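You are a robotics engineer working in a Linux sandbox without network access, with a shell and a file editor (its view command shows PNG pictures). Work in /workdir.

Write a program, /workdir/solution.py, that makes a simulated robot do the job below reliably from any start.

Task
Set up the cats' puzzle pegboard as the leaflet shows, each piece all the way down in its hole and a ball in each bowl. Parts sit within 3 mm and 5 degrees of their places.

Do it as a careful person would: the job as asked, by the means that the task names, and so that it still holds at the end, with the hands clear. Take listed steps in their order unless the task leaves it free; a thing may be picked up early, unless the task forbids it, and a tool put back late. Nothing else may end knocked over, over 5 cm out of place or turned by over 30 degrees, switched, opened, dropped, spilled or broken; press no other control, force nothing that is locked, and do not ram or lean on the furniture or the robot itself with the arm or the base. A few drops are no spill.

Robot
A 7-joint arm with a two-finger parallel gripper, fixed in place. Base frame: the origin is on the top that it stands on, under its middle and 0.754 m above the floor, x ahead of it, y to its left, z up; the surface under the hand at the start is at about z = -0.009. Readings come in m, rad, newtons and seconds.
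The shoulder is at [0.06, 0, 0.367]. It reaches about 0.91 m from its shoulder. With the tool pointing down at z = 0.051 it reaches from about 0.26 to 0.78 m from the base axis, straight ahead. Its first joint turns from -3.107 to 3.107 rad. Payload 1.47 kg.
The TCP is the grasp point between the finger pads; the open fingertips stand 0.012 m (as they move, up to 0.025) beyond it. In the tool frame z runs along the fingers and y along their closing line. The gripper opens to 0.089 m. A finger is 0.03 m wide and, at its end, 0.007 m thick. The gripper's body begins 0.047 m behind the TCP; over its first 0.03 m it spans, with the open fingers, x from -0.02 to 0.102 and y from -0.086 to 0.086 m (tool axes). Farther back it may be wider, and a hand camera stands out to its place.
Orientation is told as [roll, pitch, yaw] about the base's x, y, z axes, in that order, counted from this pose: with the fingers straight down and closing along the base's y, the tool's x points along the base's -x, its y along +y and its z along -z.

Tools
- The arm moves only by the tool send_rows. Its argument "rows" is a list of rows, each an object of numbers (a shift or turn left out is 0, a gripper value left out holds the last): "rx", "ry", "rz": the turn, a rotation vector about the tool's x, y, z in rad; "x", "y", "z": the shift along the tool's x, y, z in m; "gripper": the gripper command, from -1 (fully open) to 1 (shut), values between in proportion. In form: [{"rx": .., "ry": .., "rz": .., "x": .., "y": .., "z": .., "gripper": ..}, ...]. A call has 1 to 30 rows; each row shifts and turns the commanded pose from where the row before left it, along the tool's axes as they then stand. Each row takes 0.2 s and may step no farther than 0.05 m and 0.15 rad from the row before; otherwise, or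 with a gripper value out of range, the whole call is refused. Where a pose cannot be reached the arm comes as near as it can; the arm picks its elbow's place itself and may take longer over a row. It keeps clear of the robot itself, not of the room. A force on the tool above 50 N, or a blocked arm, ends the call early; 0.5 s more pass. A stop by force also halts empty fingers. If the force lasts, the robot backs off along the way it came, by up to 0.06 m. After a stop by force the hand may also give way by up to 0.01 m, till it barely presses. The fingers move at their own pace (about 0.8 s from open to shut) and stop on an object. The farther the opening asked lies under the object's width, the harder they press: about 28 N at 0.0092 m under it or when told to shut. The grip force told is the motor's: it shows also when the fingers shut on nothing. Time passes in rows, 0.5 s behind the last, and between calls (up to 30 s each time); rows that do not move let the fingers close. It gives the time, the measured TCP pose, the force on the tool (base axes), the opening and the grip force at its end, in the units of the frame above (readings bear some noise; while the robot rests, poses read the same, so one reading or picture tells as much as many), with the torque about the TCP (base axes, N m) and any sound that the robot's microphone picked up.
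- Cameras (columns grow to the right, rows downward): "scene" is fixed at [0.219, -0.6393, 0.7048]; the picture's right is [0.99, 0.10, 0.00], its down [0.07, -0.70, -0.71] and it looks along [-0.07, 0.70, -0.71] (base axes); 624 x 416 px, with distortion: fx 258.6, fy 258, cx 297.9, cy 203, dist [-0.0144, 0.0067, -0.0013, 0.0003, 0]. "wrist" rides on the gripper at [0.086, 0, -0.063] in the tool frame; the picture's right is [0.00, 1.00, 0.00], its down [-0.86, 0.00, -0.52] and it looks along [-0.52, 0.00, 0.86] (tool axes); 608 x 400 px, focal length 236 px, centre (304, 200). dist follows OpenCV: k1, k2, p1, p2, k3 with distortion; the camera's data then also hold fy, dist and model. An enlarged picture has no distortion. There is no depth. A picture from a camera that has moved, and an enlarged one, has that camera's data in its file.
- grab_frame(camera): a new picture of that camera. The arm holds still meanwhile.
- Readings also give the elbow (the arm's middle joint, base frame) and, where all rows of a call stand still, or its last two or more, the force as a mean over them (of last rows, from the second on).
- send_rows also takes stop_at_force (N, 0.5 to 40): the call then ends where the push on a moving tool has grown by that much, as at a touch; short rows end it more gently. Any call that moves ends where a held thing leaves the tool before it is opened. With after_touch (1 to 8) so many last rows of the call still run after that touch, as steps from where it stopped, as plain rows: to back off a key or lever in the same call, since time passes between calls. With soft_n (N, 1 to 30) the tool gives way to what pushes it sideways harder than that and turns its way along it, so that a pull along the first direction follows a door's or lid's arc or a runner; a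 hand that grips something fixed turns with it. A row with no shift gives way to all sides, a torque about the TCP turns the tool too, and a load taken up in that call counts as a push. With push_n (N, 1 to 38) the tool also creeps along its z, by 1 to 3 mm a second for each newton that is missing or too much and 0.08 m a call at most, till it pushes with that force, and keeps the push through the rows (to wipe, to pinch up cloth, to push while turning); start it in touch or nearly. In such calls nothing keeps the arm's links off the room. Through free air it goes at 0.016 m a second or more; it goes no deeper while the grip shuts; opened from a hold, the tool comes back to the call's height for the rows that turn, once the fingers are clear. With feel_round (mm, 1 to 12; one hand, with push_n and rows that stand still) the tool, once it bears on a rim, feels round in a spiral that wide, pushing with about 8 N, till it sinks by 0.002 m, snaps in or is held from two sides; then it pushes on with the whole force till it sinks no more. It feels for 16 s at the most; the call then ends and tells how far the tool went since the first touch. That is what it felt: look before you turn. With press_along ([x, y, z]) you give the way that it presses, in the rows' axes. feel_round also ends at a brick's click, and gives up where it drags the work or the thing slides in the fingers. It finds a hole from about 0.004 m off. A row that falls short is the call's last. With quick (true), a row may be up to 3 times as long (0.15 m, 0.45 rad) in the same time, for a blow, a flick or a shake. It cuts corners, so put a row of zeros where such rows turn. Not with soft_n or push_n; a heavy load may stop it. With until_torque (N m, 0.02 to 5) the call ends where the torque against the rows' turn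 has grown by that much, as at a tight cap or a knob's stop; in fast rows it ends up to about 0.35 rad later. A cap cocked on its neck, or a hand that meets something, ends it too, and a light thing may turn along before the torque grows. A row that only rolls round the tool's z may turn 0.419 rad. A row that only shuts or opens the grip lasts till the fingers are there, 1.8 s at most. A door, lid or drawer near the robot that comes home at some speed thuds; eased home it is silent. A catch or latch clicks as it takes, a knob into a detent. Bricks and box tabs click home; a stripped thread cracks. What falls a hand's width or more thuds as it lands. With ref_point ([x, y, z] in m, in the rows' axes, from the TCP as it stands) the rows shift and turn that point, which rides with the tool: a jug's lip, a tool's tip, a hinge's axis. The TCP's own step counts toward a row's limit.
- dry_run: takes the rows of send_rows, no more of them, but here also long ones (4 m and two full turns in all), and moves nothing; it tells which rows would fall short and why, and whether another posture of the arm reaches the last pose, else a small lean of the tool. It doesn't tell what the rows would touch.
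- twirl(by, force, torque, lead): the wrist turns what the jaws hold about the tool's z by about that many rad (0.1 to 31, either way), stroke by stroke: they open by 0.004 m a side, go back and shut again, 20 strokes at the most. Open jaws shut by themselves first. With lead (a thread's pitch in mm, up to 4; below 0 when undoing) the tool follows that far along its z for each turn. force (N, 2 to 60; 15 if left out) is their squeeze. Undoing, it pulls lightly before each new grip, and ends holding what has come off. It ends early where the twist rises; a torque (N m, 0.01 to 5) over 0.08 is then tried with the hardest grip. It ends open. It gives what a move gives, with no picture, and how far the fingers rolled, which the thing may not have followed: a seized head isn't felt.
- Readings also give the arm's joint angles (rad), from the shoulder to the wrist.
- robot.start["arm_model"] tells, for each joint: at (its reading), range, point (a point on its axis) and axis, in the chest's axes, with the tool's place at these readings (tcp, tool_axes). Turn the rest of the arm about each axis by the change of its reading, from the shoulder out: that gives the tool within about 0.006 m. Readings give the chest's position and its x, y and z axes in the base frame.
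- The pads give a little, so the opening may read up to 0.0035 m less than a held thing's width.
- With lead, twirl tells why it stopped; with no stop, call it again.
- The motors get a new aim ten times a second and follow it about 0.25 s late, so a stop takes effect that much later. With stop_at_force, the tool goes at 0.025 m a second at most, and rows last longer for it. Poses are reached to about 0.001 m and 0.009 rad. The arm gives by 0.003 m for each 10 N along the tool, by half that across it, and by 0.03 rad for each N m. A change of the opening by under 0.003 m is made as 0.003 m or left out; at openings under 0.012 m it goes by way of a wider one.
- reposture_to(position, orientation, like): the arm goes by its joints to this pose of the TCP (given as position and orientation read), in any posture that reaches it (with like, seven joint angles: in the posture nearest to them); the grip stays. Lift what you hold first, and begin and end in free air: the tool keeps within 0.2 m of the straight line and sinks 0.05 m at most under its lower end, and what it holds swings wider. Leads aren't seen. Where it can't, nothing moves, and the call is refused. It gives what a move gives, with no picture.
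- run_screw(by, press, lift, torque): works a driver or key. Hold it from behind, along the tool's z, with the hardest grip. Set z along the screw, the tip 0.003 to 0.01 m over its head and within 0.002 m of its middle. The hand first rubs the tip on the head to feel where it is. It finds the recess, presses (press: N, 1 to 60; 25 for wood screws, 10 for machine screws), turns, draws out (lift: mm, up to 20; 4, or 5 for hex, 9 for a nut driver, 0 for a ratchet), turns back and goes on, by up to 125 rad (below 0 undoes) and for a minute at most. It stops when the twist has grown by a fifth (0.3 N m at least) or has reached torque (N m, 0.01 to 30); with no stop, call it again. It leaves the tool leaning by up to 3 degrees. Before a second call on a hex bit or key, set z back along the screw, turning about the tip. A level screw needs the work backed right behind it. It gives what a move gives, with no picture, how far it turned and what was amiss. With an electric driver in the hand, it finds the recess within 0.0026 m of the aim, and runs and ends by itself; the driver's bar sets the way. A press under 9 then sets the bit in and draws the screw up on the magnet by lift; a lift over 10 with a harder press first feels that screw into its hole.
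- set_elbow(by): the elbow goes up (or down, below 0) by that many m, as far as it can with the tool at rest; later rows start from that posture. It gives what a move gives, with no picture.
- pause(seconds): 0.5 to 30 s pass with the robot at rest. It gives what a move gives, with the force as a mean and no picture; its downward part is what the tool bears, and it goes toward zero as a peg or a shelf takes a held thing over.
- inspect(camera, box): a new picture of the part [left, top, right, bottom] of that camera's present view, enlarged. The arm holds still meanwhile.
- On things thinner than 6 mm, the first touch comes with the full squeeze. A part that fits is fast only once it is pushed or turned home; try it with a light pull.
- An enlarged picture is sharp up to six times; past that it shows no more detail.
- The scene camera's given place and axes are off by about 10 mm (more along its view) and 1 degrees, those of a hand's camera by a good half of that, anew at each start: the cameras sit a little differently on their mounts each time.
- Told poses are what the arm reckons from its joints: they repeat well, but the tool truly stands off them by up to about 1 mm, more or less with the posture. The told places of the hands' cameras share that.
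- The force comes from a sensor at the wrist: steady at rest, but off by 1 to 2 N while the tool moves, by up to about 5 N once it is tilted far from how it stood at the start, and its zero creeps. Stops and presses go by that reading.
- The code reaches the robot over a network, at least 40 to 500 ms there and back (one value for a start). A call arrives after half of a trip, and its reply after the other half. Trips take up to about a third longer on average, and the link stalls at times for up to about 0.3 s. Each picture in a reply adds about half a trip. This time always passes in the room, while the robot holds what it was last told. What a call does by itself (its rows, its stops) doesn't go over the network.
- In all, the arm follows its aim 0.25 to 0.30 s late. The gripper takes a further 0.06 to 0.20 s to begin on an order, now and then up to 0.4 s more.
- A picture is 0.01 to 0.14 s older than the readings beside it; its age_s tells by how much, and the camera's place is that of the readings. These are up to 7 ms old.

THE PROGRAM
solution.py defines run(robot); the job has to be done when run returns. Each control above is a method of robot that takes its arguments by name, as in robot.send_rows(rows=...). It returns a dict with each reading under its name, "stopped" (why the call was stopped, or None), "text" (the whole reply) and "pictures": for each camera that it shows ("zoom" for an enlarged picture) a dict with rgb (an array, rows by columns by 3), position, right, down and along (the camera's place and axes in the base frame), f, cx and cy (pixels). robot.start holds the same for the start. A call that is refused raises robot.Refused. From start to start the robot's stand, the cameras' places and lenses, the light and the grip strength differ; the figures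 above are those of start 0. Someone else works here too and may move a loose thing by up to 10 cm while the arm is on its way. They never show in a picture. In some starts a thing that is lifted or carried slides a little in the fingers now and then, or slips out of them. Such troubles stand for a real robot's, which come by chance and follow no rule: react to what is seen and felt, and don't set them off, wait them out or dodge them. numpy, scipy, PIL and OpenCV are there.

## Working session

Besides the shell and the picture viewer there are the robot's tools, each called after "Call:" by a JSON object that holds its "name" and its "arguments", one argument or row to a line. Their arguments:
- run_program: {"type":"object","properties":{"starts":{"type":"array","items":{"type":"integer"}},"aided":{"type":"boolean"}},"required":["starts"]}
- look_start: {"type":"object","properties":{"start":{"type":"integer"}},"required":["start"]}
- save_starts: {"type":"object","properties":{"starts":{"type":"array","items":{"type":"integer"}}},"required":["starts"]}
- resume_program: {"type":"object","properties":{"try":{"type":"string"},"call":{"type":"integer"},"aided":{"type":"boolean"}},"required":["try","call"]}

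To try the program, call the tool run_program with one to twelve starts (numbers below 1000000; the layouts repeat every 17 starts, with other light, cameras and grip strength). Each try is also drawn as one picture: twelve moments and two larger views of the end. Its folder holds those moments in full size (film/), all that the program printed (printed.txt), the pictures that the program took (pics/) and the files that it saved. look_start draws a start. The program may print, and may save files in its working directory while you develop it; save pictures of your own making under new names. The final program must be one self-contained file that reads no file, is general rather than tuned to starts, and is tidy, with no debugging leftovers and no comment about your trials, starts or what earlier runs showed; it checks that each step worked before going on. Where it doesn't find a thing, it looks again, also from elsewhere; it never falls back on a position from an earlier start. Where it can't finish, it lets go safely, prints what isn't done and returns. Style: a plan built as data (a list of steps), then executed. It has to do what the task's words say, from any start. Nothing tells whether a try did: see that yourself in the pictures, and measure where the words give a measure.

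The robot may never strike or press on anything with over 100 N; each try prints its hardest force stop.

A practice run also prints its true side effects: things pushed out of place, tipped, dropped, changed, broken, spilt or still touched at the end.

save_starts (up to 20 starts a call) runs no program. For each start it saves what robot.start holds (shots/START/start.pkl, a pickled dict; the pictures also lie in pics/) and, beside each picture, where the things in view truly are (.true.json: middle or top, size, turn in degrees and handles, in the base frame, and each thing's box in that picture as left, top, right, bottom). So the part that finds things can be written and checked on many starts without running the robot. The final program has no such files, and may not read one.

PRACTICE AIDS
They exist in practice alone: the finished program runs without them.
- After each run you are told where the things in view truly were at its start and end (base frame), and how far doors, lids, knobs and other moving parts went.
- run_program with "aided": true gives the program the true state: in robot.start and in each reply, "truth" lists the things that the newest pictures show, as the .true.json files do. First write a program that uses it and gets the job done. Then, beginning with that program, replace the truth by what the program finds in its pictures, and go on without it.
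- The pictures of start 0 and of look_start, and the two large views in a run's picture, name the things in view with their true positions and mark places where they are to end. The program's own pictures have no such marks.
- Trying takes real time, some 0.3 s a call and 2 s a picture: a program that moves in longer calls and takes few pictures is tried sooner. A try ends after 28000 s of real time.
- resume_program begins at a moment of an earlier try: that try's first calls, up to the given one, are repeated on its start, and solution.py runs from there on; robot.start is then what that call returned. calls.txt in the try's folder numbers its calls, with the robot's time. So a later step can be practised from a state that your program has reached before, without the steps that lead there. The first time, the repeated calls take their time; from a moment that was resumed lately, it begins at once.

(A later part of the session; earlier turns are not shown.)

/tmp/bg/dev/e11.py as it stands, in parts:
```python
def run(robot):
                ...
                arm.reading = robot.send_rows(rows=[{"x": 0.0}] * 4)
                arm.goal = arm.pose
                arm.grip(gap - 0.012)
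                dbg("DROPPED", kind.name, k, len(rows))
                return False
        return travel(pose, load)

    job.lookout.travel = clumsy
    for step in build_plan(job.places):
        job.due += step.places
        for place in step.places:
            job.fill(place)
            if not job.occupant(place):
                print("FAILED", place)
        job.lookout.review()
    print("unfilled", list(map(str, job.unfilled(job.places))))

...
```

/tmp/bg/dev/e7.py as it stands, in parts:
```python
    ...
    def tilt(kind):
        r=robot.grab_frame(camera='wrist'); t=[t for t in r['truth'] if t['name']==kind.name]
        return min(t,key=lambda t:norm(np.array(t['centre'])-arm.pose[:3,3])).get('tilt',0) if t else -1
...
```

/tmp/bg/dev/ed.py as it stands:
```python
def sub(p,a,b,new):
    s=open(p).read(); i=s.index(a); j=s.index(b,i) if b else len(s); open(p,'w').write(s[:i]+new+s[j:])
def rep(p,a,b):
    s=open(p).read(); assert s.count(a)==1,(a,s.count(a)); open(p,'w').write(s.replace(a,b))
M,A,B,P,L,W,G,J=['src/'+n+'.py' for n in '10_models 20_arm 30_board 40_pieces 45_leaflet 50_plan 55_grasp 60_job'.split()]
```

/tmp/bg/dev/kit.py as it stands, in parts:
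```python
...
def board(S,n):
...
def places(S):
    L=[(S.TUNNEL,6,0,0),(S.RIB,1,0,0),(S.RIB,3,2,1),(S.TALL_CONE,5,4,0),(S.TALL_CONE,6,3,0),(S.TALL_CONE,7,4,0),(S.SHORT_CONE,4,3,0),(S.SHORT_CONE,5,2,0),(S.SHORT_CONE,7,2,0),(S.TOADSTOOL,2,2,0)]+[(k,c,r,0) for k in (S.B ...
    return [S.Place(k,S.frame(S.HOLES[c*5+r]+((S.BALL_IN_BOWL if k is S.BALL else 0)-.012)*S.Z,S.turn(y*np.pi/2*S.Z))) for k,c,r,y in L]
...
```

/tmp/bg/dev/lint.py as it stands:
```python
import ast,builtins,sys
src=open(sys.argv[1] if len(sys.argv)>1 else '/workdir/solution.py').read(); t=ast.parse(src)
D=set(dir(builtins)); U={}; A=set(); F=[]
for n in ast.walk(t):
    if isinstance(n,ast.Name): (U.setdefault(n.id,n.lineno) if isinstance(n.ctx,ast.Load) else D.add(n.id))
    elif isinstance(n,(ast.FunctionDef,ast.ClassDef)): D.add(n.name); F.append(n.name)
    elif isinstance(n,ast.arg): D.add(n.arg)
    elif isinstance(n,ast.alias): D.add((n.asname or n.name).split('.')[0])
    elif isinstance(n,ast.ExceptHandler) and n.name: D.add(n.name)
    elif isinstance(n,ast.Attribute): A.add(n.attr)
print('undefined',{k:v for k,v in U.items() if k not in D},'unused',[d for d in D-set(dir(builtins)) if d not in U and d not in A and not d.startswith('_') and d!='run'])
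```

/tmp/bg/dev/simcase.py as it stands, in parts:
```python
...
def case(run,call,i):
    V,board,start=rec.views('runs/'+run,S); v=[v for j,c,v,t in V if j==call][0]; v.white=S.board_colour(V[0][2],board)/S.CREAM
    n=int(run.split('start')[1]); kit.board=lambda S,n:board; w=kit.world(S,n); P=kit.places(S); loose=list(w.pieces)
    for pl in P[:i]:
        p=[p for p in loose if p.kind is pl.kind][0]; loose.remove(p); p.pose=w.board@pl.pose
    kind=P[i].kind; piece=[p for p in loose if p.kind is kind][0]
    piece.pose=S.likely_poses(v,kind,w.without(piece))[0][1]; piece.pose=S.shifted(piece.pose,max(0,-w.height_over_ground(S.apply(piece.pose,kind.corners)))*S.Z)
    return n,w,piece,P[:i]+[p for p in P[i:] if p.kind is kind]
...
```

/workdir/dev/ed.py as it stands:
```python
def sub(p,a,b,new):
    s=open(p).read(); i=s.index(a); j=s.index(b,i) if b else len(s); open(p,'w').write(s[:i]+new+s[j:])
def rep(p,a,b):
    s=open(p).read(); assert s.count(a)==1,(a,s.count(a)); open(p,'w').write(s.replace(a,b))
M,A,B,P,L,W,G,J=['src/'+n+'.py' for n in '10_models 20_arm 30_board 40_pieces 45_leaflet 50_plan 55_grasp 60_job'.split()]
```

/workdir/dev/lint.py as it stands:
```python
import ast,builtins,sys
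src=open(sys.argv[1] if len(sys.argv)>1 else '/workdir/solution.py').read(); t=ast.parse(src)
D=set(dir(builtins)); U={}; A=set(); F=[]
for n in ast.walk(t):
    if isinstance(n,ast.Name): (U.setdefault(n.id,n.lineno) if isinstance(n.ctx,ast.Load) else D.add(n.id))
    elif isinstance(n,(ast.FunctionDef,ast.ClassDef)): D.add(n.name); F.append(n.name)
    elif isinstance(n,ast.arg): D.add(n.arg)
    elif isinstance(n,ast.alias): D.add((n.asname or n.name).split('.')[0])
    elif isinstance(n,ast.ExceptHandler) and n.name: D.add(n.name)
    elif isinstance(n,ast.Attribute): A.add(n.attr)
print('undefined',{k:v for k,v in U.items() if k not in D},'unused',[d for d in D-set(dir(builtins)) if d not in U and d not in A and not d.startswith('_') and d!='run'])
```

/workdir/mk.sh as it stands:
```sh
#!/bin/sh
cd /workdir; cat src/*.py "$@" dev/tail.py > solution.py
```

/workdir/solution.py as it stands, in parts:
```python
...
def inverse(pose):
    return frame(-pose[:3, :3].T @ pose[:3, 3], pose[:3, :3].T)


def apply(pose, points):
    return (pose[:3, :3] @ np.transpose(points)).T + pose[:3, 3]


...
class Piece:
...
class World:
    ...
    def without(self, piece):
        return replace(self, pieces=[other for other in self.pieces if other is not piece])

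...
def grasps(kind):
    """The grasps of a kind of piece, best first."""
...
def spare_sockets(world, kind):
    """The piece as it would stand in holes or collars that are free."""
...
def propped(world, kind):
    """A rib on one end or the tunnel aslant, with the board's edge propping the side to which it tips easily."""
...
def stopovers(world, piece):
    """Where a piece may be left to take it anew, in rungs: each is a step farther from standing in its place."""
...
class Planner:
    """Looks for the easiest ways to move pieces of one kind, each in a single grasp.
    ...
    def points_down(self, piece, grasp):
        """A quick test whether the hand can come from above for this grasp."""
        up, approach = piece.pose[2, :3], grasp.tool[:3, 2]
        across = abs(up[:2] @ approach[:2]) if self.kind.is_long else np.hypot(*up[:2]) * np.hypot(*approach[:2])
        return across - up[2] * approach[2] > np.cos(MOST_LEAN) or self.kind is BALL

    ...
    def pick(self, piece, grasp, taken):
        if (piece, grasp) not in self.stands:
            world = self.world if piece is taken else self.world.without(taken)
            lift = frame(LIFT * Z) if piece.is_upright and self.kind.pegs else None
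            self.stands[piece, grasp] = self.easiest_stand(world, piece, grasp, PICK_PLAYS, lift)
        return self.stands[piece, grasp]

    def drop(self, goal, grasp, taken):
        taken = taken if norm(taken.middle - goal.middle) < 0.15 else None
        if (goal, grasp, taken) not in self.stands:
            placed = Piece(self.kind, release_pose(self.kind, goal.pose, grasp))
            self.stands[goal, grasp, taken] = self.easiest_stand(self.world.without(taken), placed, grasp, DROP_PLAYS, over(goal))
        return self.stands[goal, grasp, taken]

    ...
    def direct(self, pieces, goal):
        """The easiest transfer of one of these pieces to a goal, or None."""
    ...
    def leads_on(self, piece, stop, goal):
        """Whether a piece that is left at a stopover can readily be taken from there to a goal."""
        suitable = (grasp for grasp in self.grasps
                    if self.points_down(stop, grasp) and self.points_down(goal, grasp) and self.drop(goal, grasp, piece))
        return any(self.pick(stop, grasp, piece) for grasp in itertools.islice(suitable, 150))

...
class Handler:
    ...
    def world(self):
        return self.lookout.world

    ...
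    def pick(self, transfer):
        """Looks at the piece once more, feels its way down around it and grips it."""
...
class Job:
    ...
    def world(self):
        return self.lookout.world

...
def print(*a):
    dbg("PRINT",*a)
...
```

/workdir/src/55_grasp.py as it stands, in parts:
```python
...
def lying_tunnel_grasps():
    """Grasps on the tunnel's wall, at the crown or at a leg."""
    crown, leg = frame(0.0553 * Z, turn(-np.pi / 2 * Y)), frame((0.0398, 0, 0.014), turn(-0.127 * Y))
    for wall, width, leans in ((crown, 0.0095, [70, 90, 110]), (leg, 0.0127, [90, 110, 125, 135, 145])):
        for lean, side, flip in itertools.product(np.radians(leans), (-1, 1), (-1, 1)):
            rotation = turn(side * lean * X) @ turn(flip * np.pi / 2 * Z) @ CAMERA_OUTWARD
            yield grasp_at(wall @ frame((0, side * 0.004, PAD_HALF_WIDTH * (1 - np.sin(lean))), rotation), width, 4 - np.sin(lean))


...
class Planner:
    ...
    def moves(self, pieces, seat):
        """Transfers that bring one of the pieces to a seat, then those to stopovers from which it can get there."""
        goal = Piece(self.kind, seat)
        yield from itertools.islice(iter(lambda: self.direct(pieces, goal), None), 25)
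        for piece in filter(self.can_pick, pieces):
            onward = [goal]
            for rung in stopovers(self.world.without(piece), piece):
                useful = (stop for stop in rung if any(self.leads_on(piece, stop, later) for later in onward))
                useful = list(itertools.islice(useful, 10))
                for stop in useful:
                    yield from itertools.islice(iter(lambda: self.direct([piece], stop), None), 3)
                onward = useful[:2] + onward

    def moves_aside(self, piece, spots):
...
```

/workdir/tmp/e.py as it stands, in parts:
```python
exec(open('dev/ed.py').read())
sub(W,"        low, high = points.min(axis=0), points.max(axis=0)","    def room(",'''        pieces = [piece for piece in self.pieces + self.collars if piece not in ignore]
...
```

```bash
cd /workdir && export OMP_NUM_THREADS=1 OPENBLAS_NUM_THREADS=1 && cat > tmp/t174.py <<'E'
import sys,time,itertools; sys.path[:0]=['.','dev']
import solution as S, simdrop, numpy as np
for seed in map(int,sys.argv[1:]):
    n,w,piece,due=simdrop.case(seed,[0])
    G=S.grasps(S.TUNNEL); pl=S.Planner(w,S.TUNNEL)
    print(seed,n,len(G),'wall grasps',[(i,round(g.width,4),np.round(g.tool[:3,2],2).tolist()) for i,g in enumerate(G) if g.width<.02])
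    print('picks',[i for i,g in enumerate(G) if g.width<.02 and pl.points_down(piece,g) and pl.pick(piece,g,piece)])
    goal=S.Piece(S.TUNNEL,w.board@due[0].pose); onward=[goal]
    for rung in S.stopovers(w.without(piece),piece):
        t=time.time()
        useful=list(itertools.islice((s for s in rung if any(pl.leads_on(piece,s,l) for l in onward)),10))
        print('rung',len(rung),rung and simdrop.tilt(rung[0].pose),'useful',len(useful),'direct',sum(bool(pl.direct([piece],s)) for s in useful),round(time.time()-t))
        onward=useful[:2]+onward
E
python tmp/t174.py 2000 2002
```

```text
2000 4 3389 wall grasps [(2262, 0.0095, [0.0, -1.0, -0.0]), (2263, 0.0095, [0.0, -1.0, -0.0]), (2264, 0.0095, [0.0, 1.0, -0.0]), (2265, 0.0095, [0.0, 1.0, -0.0]), (2266, 0.0127, [0.0, -1.0, -0.0]), (2267, 0.0127, [0.0, -1.0, -0.0]), (2268, 0.0127, [0.0, 1.0, -0.0]), (2269, 0.0127, [0.0, 1.0, -0.0]), (2297, 0.0127, [-0.04, -0.94, 0.34]), (2298, 0.0127, [-0.04, -0.94, 0.34]), (2299, 0.0127, [-0.04, 0.94, 0.34]), (2300, 0.0127, [-0.04, 0.94, 0.34]), (2364, 0.0127, [-0.07, -0.82, 0.57]), (2365, 0.0127, [-0.07, -0.82, 0.57]), (2366, 0.0127, [-0.07, 0.82, 0.57]), (2367, 0.0127, [-0.07, 0.82, 0.57]), (2421, 0.0127, [-0.09, -0.71, 0.7]), (2422, 0.0127, [-0.09, -0.71, 0.7]), (2423, 0.0127, [-0.09, 0.71, 0.7]), (2424, 0.0127, [-0.09, 0.71, 0.7]), (2507, 0.0127, [-0.1, -0.57, 0.81]), (2508, 0.0127, [-0.1, -0.57, 0.81]), (2509, 0.0127, [-0.1, 0.57, 0.81]), (2510, 0.0127, [-0.1, 0.57, 0.81])]
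picks [2364, 2365, 2366, 2367, 2421, 2422, 2423, 2424, 2507, 2508, 2509, 2510]
rung 24 0 useful 10 direct 0 0
rung 7 37 useful 7 direct 0 0
rung 32 90 useful 0 direct 0 2
rung 32 174 useful 0 direct 0 2
2002 14 3389 wall grasps [(2262, 0.0095, [0.0, -1.0, -0.0]), (2263, 0.0095, [0.0, -1.0, -0.0]), (2264, 0.0095, [0.0, 1.0, -0.0]), (2265, 0.0095, [0.0, 1.0, -0.0]), (2266, 0.0127, [0.0, -1.0, -0.0]), (2267, 0.0127, [0.0, -1.0, -0.0]), (2268, 0.0127, [0.0, 1.0, -0.0]), (2269, 0.0127, [0.0, 1.0, -0.0]), (2297, 0.0127, [-0.04, -0.94, 0.34]), (2298, 0.0127, [-0.04, -0.94, 0.34]), (2299, 0.0127, [-0.04, 0.94, 0.34]), (2300, 0.0127, [-0.04, 0.94, 0.34]), (2364, 0.0127, [-0.07, -0.82, 0.57]), (2365, 0.0127, [-0.07, -0.82, 0.57]), (2366, 0.0127, [-0.07, 0.82, 0.57]), (2367, 0.0127, [-0.07, 0.82, 0.57]), (2421, 0.0127, [-0.09, -0.71, 0.7]), (2422, 0.0127, [-0.09, -0.71, 0.7]), (2423, 0.0127, [-0.09, 0.71, 0.7]), (2424, 0.0127, [-0.09, 0.71, 0.7]), (2507, 0.0127, [-0.1, -0.57, 0.81]), (2508, 0.0127, [-0.1, -0.57, 0.81]), (2509, 0.0127, [-0.1, 0.57, 0.81]), (2510, 0.0127, [-0.1, 0.57, 0.81])]
picks [2365, 2366, 2367, 2421, 2422, 2423, 2424, 2507, 2508, 2509, 2510]
rung 24 0 useful 10 direct 0 1
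rung 7 37 useful 7 direct 0 1
rung 32 90 useful 0 direct 0 2
rung 32 174 useful 0 direct 0 2
```

```bash
cd /workdir && export OMP_NUM_THREADS=1 OPENBLAS_NUM_THREADS=1 && cat > tmp/t37.py <<'E'
import sys,time,itertools; sys.path[:0]=['.','dev']
import solution as S, simdrop, kit, numpy as np
G=S.grasps(S.TUNNEL); W=[g for g in G if g.width<.02]
for n in range(17):
    w=kit.world(S,n); piece=[p for p in w.pieces if p.kind is S.TUNNEL][0]
    pl=S.Planner(w,S.TUNNEL); goal=S.Piece(S.TUNNEL,w.board@kit.places(S)[0].pose)
    socks=[s for s in S.spare_sockets(w.without(piece),S.TUNNEL) if pl.leads_on(piece,s,goal)][:10]
    out=[]
    for s in S.propped(w.without(piece),S.TUNNEL):
        d=sum(bool(pl.points_down(s,g) and pl.drop(s,g,piece)) for g in W)
        out.append(f"{(S.apply(S.inverse(w.board),s.middle)[:2]*100).round().astype(int).tolist()}:{d}{'G' if pl.leads_on(piece,s,goal) else '-'}{sum(pl.leads_on(piece,s,k) for k in socks)}".replace(' ',''))
    print(n,w.board[:2,3].round(2),*out,flush=True)
E
python tmp/t37.py
```

```text
0 [ 0.29 -0.09] [-7,13]:0G10 [-4,13]:0G10 [0,13]:0G10 [4,13]:0G10 [7,13]:0G10 [19,7]:4G10 [19,3]:4G10
1 [ 0.16 -0.48] [7,13]:0G10 [19,3]:4G10 [3,13]:0G10 [19,7]:4G10 [0,13]:0G10 [-3,13]:0G10 [-7,13]:0G10
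2 [0.29 0.09] [-7,13]:0G10 [-4,13]:0G10 [0,13]:0G10 [4,13]:0G10 [7,13]:0G10 [19,7]:4G10 [19,4]:4G10
3 [0.28 0.  ] [-7,13]:0G10 [7,13]:0G10 [-4,13]:0G10 [4,13]:0G10 [0,13]:0G10 [19,7]:4G10 [19,4]:4G10
4 [ 0.47 -0.26] [7,13]:0G10 [3,13]:0G10 [19,7]:4G10 [0,13]:0G10 [19,4]:4G10 [-3,13]:0G10 [-7,13]:0G10
5 [ 0.4  -0.31] [7,13]:0G10 [4,13]:0G10 [0,13]:0G10 [19,7]:4G10 [-3,13]:0G10 [19,3]:4G10 [-7,13]:0G10
6 [ 0.24 -0.14] [7,13]:0G10 [-7,13]:0G10 [4,13]:0G10 [-3,13]:0G10 [0,13]:0G10 [19,7]:4G10 [19,3]:4G10
7 [ 0.24 -0.15] [7,13]:0G10 [3,13]:0G10 [0,13]:0G10 [-4,13]:0G10 [-7,13]:0G10 [19,7]:4G10 [19,3]:4G10
8 [ 0.42 -0.32] [7,13]:0G10 [3,13]:0G10 [19,7]:4G10 [0,13]:0G10 [19,3]:4G10 [-4,13]:0G10 [-7,13]:0G10
9 [ 0.24 -0.15] [7,13]:0G10 [4,13]:0G10 [-7,13]:0G10 [0,13]:0G10 [-4,13]:0G10 [19,7]:4G10 [19,4]:4G10
10 [ 0.27 -0.07] [7,13]:0G10 [4,13]:0G10 [0,13]:0G10 [-4,13]:0G10 [-7,13]:0G10 [19,7]:4G10 [19,4]:4G10
11 [ 0.43 -0.31] [7,13]:0G10 [3,13]:0G10 [19,7]:4G10 [0,13]:0G10 [19,4]:4G10 [-3,13]:0G10 [-7,13]:0G10
12 [ 0.27 -0.01] [-7,13]:0G10 [7,13]:0G10 [-4,13]:0G10 [4,13]:0G10 [0,13]:0G10 [19,7]:4G10 [19,4]:4G10
13 [ 0.22 -0.44] [7,13]:0G10 [4,13]:0G10 [19,7]:4G10 [19,4]:4G10 [0,13]:0G10 [-3,13]:0G10 [-7,13]:0G10
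14 [ 0.27 -0.04] [-7,13]:0G10 [7,13]:0G10 [-4,13]:0G10 [3,13]:0G10 [0,13]:0G10 [19,7]:4G10 [19,3]:4G10
15 [ 0.28 -0.13] [-7,13]:0G10 [-4,13]:0G10 [0,13]:0G10 [3,13]:0G10 [7,13]:0G10 [19,7]:4G10 [19,4]:4G10
16 [ 0.24 -0.46] [7,13]:0G10 [19,3]:4G10 [4,13]:0G10 [19,7]:4G10 [0,13]:0G10 [-3,13]:0G10 [-7,13]:0G10
```

```bash
cd /workdir && export OMP_NUM_THREADS=1 OPENBLAS_NUM_THREADS=1 && python - <<'E'
exec(open('dev/ed.py').read())
rep(G,"                onward = useful[:2] + onward\n","                onward = useful + onward\n")
rep(G,"(crown, 0.0095, [70, 90, 110])","(crown, 0.0095, [90])")
E
./mk.sh dev/e11.py; (timeout 550 python dev/simdrop.py "range(2000,2018)" 0 > tmp/a.txt &  timeout 550 python dev/simdrop.py "range(2018,2036)" 0 > tmp/b.txt; wait); cat tmp/a.txt tmp/b.txt | cut -c1-170
```

```text
OK   2000 L4 arched tunnel t174 at [168. -42.]: stop90(4.0,45/45,3s) stop37(4.6,0/53,0s)
OK   2001 L0 arched tunnel t90 at [157. -74.]: stop90(3.0,0/0,2s) stop37(4.6,0/53,1s) seat(3.5,46/30,6s)
OK   2002 L14 arched tunnel t174 at [116. -69.]: stop90(4.0,45/45,2s) stop37(4.6,0/53,1s) seat(1.9,38/10,5s)
OK   2003 L13 arched tunnel t90 at [243.  10.]: stop90(3.1,0/0,1s) stop37(4.7,0/53,1s)
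OK   2004 L12 arched tunnel t174 at [212.  20.]: stop90(4.3,56/35,3s) stop37(4.6,0/53,2s) seat(4.9,52/40,6s)
OK   2005 L5 arched tunnel t90 at [154. -21.]: stop37(4.7,0/53,1s)
OK   2006 L2 arched tunnel t174 at [144. -90.]: stop90(3.7,46/45,2s) stop37(4.6,0/53,1s) seat(2.4,46/30,6s)
OK   2007 L6 arched tunnel t90 at [100. -76.]: stop90(3.0,0/0,1s) stop37(4.6,0/53,1s)
OK   2008 L11 arched tunnel t174 at [110. -46.]: stop90(4.0,45/45,1s) stop37(4.7,0/53,1s)
OK   2009 L15 arched tunnel t90 at [154.   9.]: stop37(4.6,0/53,1s) seat(3.4,41/20,6s)
OK   2010 L13 arched tunnel t90 at [151. -28.]: stop37(4.7,0/53,1s)
OK   2011 L12 arched tunnel t90 at [ 75. -66.]: stop90(3.0,0/0,3s) stop37(4.6,0/53,2s) seat(4.9,52/40,6s)
OK   2012 L14 arched tunnel t90 at [257.  33.]: stop37(5.0,0/53,2s) seat(1.9,38/10,5s)
OK   2013 L8 arched tunnel t90 at [220.  31.]: stop37(4.9,0/53,1s)
OK   2014 L6 arched tunnel t174 at [158. -36.]: stop90(4.2,46/45,1s) stop37(4.6,0/53,1s)
OK   2015 L13 arched tunnel t90 at [156. -82.]: stop37(4.6,0/53,1s)
OK   2016 L3 arched tunnel t174 at [154. -56.]: stop90(4.0,46/45,2s) stop37(4.6,0/53,1s)
OK   2017 L7 arched tunnel t174 at [220.   9.]: stop90(4.6,45/45,2s) stop37(4.6,0/53,1s)
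OK   2018 L5 arched tunnel t90 at [169. -17.]: stop37(4.7,0/53,3s)
OK   2019 L5 arched tunnel t90 at [145. -29.]: stop37(4.6,0/53,0s)
OK   2020 L0 arched tunnel t174 at [147. -32.]: stop90(4.0,46/45,2s) stop37(4.6,0/53,1s) seat(3.5,46/30,6s)
OK   2021 L12 arched tunnel t90 at [306.  44.]: stop37(4.7,0/53,2s) seat(4.9,52/40,6s)
OK   2022 L12 arched tunnel t174 at [372.  63.]: stop90(3.9,45/45,3s) stop37(4.6,0/53,2s) seat(4.9,52/40,6s)
OK   2023 L8 arched tunnel t174 at [ 70. -57.]: stop90(4.0,45/45,1s) stop37(4.8,0/53,1s)
OK   2024 L4 arched tunnel t174 at [145. -69.]: stop90(4.0,45/45,1s) stop37(4.6,0/53,1s)
OK   2025 L7 arched tunnel t90 at [ 99. -49.]: stop37(4.6,0/53,1s)
OK   2026 L14 arched tunnel t90 at [ 131. -114.]: stop90(3.0,0/0,2s) stop37(4.6,0/53,1s) seat(1.9,38/10,5s)
OK   2027 L10 arched tunnel t90 at [284. -42.]: stop90(3.5,0/0,2s) stop37(4.6,0/53,1s)
OK   2028 L9 arched tunnel t90 at [275.  35.]: stop37(5.1,0/53,1s)
OK   2029 L4 arched tunnel t90 at [254.  40.]: stop37(5.0,0/53,1s)
OK   2030 L1 arched tunnel t90 at [163.  20.]: stop37(4.4,0/53,1s)
OK   2031 L10 arched tunnel t174 at [  81. -102.]: stop90(4.0,46/45,2s) stop37(4.6,0/53,1s)
OK   2032 L6 arched tunnel t174 at [ 90. -61.]: stop90(4.0,45/45,2s) stop37(4.6,0/53,1s)
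OK   2033 L15 arched tunnel t90 at [119. -94.]: stop90(3.1,20/20,2s) stop37(4.6,0/53,1s) seat(3.4,41/20,6s)
OK   2034 L7 arched tunnel t90 at [138. -68.]: stop37(4.6,0/53,1s)
OK   2035 L5 arched tunnel t90 at [109. -35.]: stop37(4.7,0/53,1s)
```

```bash
cd /workdir && cat dev/e9.py; cat dev/tail.py; cat src/20_arm.py
```

```text
def run(robot):
    job = Job(robot)
    job.prepare()
    step = build_plan(job.places)[0]
    job.carry_out(Step("t", step.places[:1]))
    print("done")


# ---- development recorder
import pickle as _pk, time as _tm, traceback as _tb
np.set_printoptions(suppress=True, linewidth=200)
_KNOWN={'time_s','position','orientation','wrist_force','wrist_torque','finger_gap','finger_force','joint angles','elbow',"joints allow a turn about the tool's z of",'chest position','chest axes','mean force'}
_LOG=[]; _REC=[]
def dbg(*a):
    _LOG.append(f"[{len(_REC)}] "+" ".join(str(x) for x in a))
LAST=[0]
def versus_truth(kind,pose):
    m=apply(pose,kind.middle); T=[t for t in _ROBOT.truth or [] if t['name']==kind.name]
    tilt=np.degrees(np.arccos(min(1,pose[2,2])))*bool(kind.pegs)
    if not T: return f"@{m.round(4)} tilt {tilt:.0f}"
    t=min(T,key=lambda t:norm(t['centre']-m))
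    return f"| err {((m-t['centre'])/MM).round(1)} tilt {tilt:.0f}/{t.get('tilt')}"
_print=print
def print(*a):
    dbg("PRINT",*a)
class _Rec:
    def __init__(s,r): s._r=r; s.start=r.start; s.Refused=r.Refused; s.truth=r.start.get('truth')
    def __getattr__(s,n):
        def f(**k):
            try: r=getattr(s._r,n)(**k)
            except s.Refused as e:
                _REC.append((n,k,'refused '+str(e))); raise
            _REC.append((n,k,r))
            if r.get('pictures'): s.truth=r.get('truth')
            if n in('send_rows','pause','reposture_to','set_elbow'):
                ex=[l[:110] for l in r['text'].split('\n') if l.split(':')[0] not in _KNOWN and 'changed by as much' not in l and 'so far' not in l]
                if ex: dbg('>>',r['time_s'],ex)
            return r
        return f
_run=run
def run(robot):
    global _ROBOT
    t=_tm.time(); c=_tm.process_time(); _ROBOT=_Rec(robot)
    try: _run(_ROBOT)
    except Exception: dbg('CRASH',_tb.format_exc()); _print('CRASH')
    dbg('real',round(_tm.time()-t),'cpu',round(_tm.process_time()-c))
    open('log.txt','w').write('\n'.join(_LOG)+'\n')
    def slim(r):
        if isinstance(r,dict) and r.get('pictures'):
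            r=dict(r); r['pictures']={k:{a:(int(b.astype(np.int64).sum()) if a=='rgb' else b) for a,b in v.items()} for k,v in r['pictures'].items()}
        return r
    _pk.dump((slim(robot.start),[(n,k,slim(r)) for n,k,r in _REC]),open('rec.pkl','wb'))
    _print('\n'.join([l[:160] for l in _LOG if 'PRINT' in l][-4:]))
# ---------------------------------------------------------------- moving the arm

LADEN_PACE = 0.025, 0.11


class Setback(Exception):
    """Something did not go as planned; the message says what."""


def grip_command(gap):
    return float(np.clip(1 - 2 * gap / FULL_OPENING, -1, 1))


class Arm:
    """Moves the tool through poses and keeps track of the pose that is commanded."""

    def __init__(self, robot):
        self.robot = robot
        self.reading = robot.start
        self.goal = self.pose

    @property
    def pose(self):
        rotation = Rotation.from_euler("xyz", self.reading["orientation"]).as_matrix()
        return frame(self.reading["position"], rotation @ POINTING_DOWN)

    @property
    def gap(self):
        return min(max(self.reading["finger_gap"], 0.0), FULL_OPENING)

    @property
    def hand(self):
        return hand_points(round(self.gap / MM))

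    @property
    def force(self):
        return np.array(self.reading.get("mean force", self.reading["wrist_force"]))

    @property
    def is_wound_up(self):
        """Whether the shoulder's joints have drifted far against each other."""
        return abs(self.reading["joint angles"][2]) > 1.4

    def rows(self, poses, step, swing):
        """Rows that lead straight from pose to pose, each with the pose at its end."""
        rows, here = [], self.goal
        for pose in poses:
            shift, twist = pose[:3, 3] - here[:3, 3], turn_vector(here[:3, :3].T @ pose[:3, :3])
            count = int(max(norm(shift) / step, norm(twist) / swing)) + 1
            for _ in range(count):
                change = np.r_[here[:3, :3].T @ shift, twist] / count
                here = nudged(here, change)
                rows.append((dict(zip(("x", "y", "z", "rx", "ry", "rz"), change.tolist())), here))
        return rows

    def can_follow(self, poses, gap=None):
        rows = [row for row, _ in self.rows(poses, 1.0, 1.0)]
        if len(rows) > 30:
            return self.can_follow(poses[::-2][::-1], gap)
        if gap is not None:
            rows[0]["gripper"] = grip_command(gap)
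        try:
            text = self.robot.dry_run(rows=rows)["text"]
            if "fall short" in text: dbg("dry", len(rows), text)  #DBG
            return "fall short" not in text
        except self.robot.Refused as e:
            dbg("dry refused", e)  #DBG
            return False

    def follow(self, poses, step=0.04, swing=0.14, **options):
        """Goes through the poses; tells whether the last one was reached without a stop."""
        rows = self.rows(poses, step, swing)
        for first in range(0, len(rows), 30):
            batch = rows[first:first + 30]
            self.reading = self.robot.send_rows(rows=[row for row, _ in batch], **options)
            self.goal = batch[-1][1]
            distance, angle = apart(self.goal, self.pose)
            if self.reading["stopped"] or distance > 0.002 or angle > 0.02:
                self.goal = self.pose
            if self.reading["stopped"] or distance > 0.005 or angle > 0.04:
                if "as much as" not in str(self.reading["stopped"]): dbg("short", round(distance * 1000, 1), round(angle, 3), self.reading["stopped"])  #DBG
                if "robot's body" in self.reading["text"]:
                    self.edge_out()
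                return False
        return True

    def edge_out(self):
        """Moves a little away from the robot's body, close to which the arm will go no other way."""
        outward = shifted(self.goal, 0.004 * outward_of(self.goal))
        self.reading = self.robot.send_rows(rows=[row for row, _ in self.rows([outward], 0.002, 0.1)], stop_at_force=8)
        self.goal = self.pose

    def settle(self, pose, point=(0, 0, 0)):
        """Trims the command until a point of the tool stands about where this pose puts it."""
        for _ in range(3):
            miss = apply(pose, point) - apply(self.pose, point)
            twist = turn_vector(pose[:3, :3] @ self.pose[:3, :3].T)
            twist *= norm(twist) > 0.011
            if norm(miss * (1, 1, 0.5)) < 0.0008 and not twist.any():
                break
            rotation = turn(0.8 * twist) @ self.goal[:3, :3]
            self.follow([frame(apply(self.goal, point) + 0.8 * miss - rotation @ point, rotation)], 0.005, stop_at_force=6)

    def bear_down(self, rows, **options):
        self.reading = self.robot.send_rows(rows=rows, press_along=(self.goal[:3, :3].T @ -Z).tolist(), **options)
        self.goal = self.pose

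    def feel_down(self, scope):
        """Bears down lightly and feels round in a spiral so wide until the tool sinks."""
        self.bear_down([{"x": 0.0}] * 3, push_n=8, feel_round=round(scope / MM))

    def turn_in(self, pose):
        """Bears down lightly while the tool turns slowly to a pose."""
        self.bear_down([row for row, _ in self.rows([pose], 0.003, 0.016)][:30], push_n=6)

    def grip(self, gap):
        self.reading = self.robot.send_rows(rows=[{"gripper": grip_command(gap)}] + [{"x": 0.0}] * 3)

    def open_to(self, gap):
        if abs(self.gap - gap) > 0.0015:
            self.grip(gap)

    def raise_elbow(self):
        try:
            self.reading = self.robot.set_elbow(by=0.2)
        except self.robot.Refused:
            return
        self.goal = self.pose

    def unwind(self, pose):
        """Goes by the joints to a pose in free air, with the elbow up and the wrist untwisted."""
        like = [float(bearing_of(pose[:3, 3])), -0.4, 0.0, 2.5, 0.0, 1.0, float(posture(pose)[2])]
        orientation = Rotation.from_matrix(pose[:3, :3] @ POINTING_DOWN).as_euler("xyz")
        try:
            self.reading = self.robot.reposture_to(position=pose[:3, 3].tolist(), orientation=orientation.tolist(), like=like)
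        except self.robot.Refused as e:
            dbg("unwind refused", e)  #DBG
            return False
        arrived = apart(pose, self.pose)[0] < 0.005
        self.goal = pose if arrived else self.pose
        return arrived
```

```bash
cd /workdir && sed -e 's/for step in build_plan(job.places):/for step in build_plan(job.places)[:1]:/' -e 's/^SEED, ODDS = .*/SEED, ODDS = 3, (1.0, 1.0, 0, 0, 0, 0, 0)/' dev/e11.py > dev/e12.py && ./mk.sh dev/e12.py && python dev/lint.py; tail -15 solution.py | head -3
```

```text
undefined {} unused []
        return f
_run=run
def run(robot):
```

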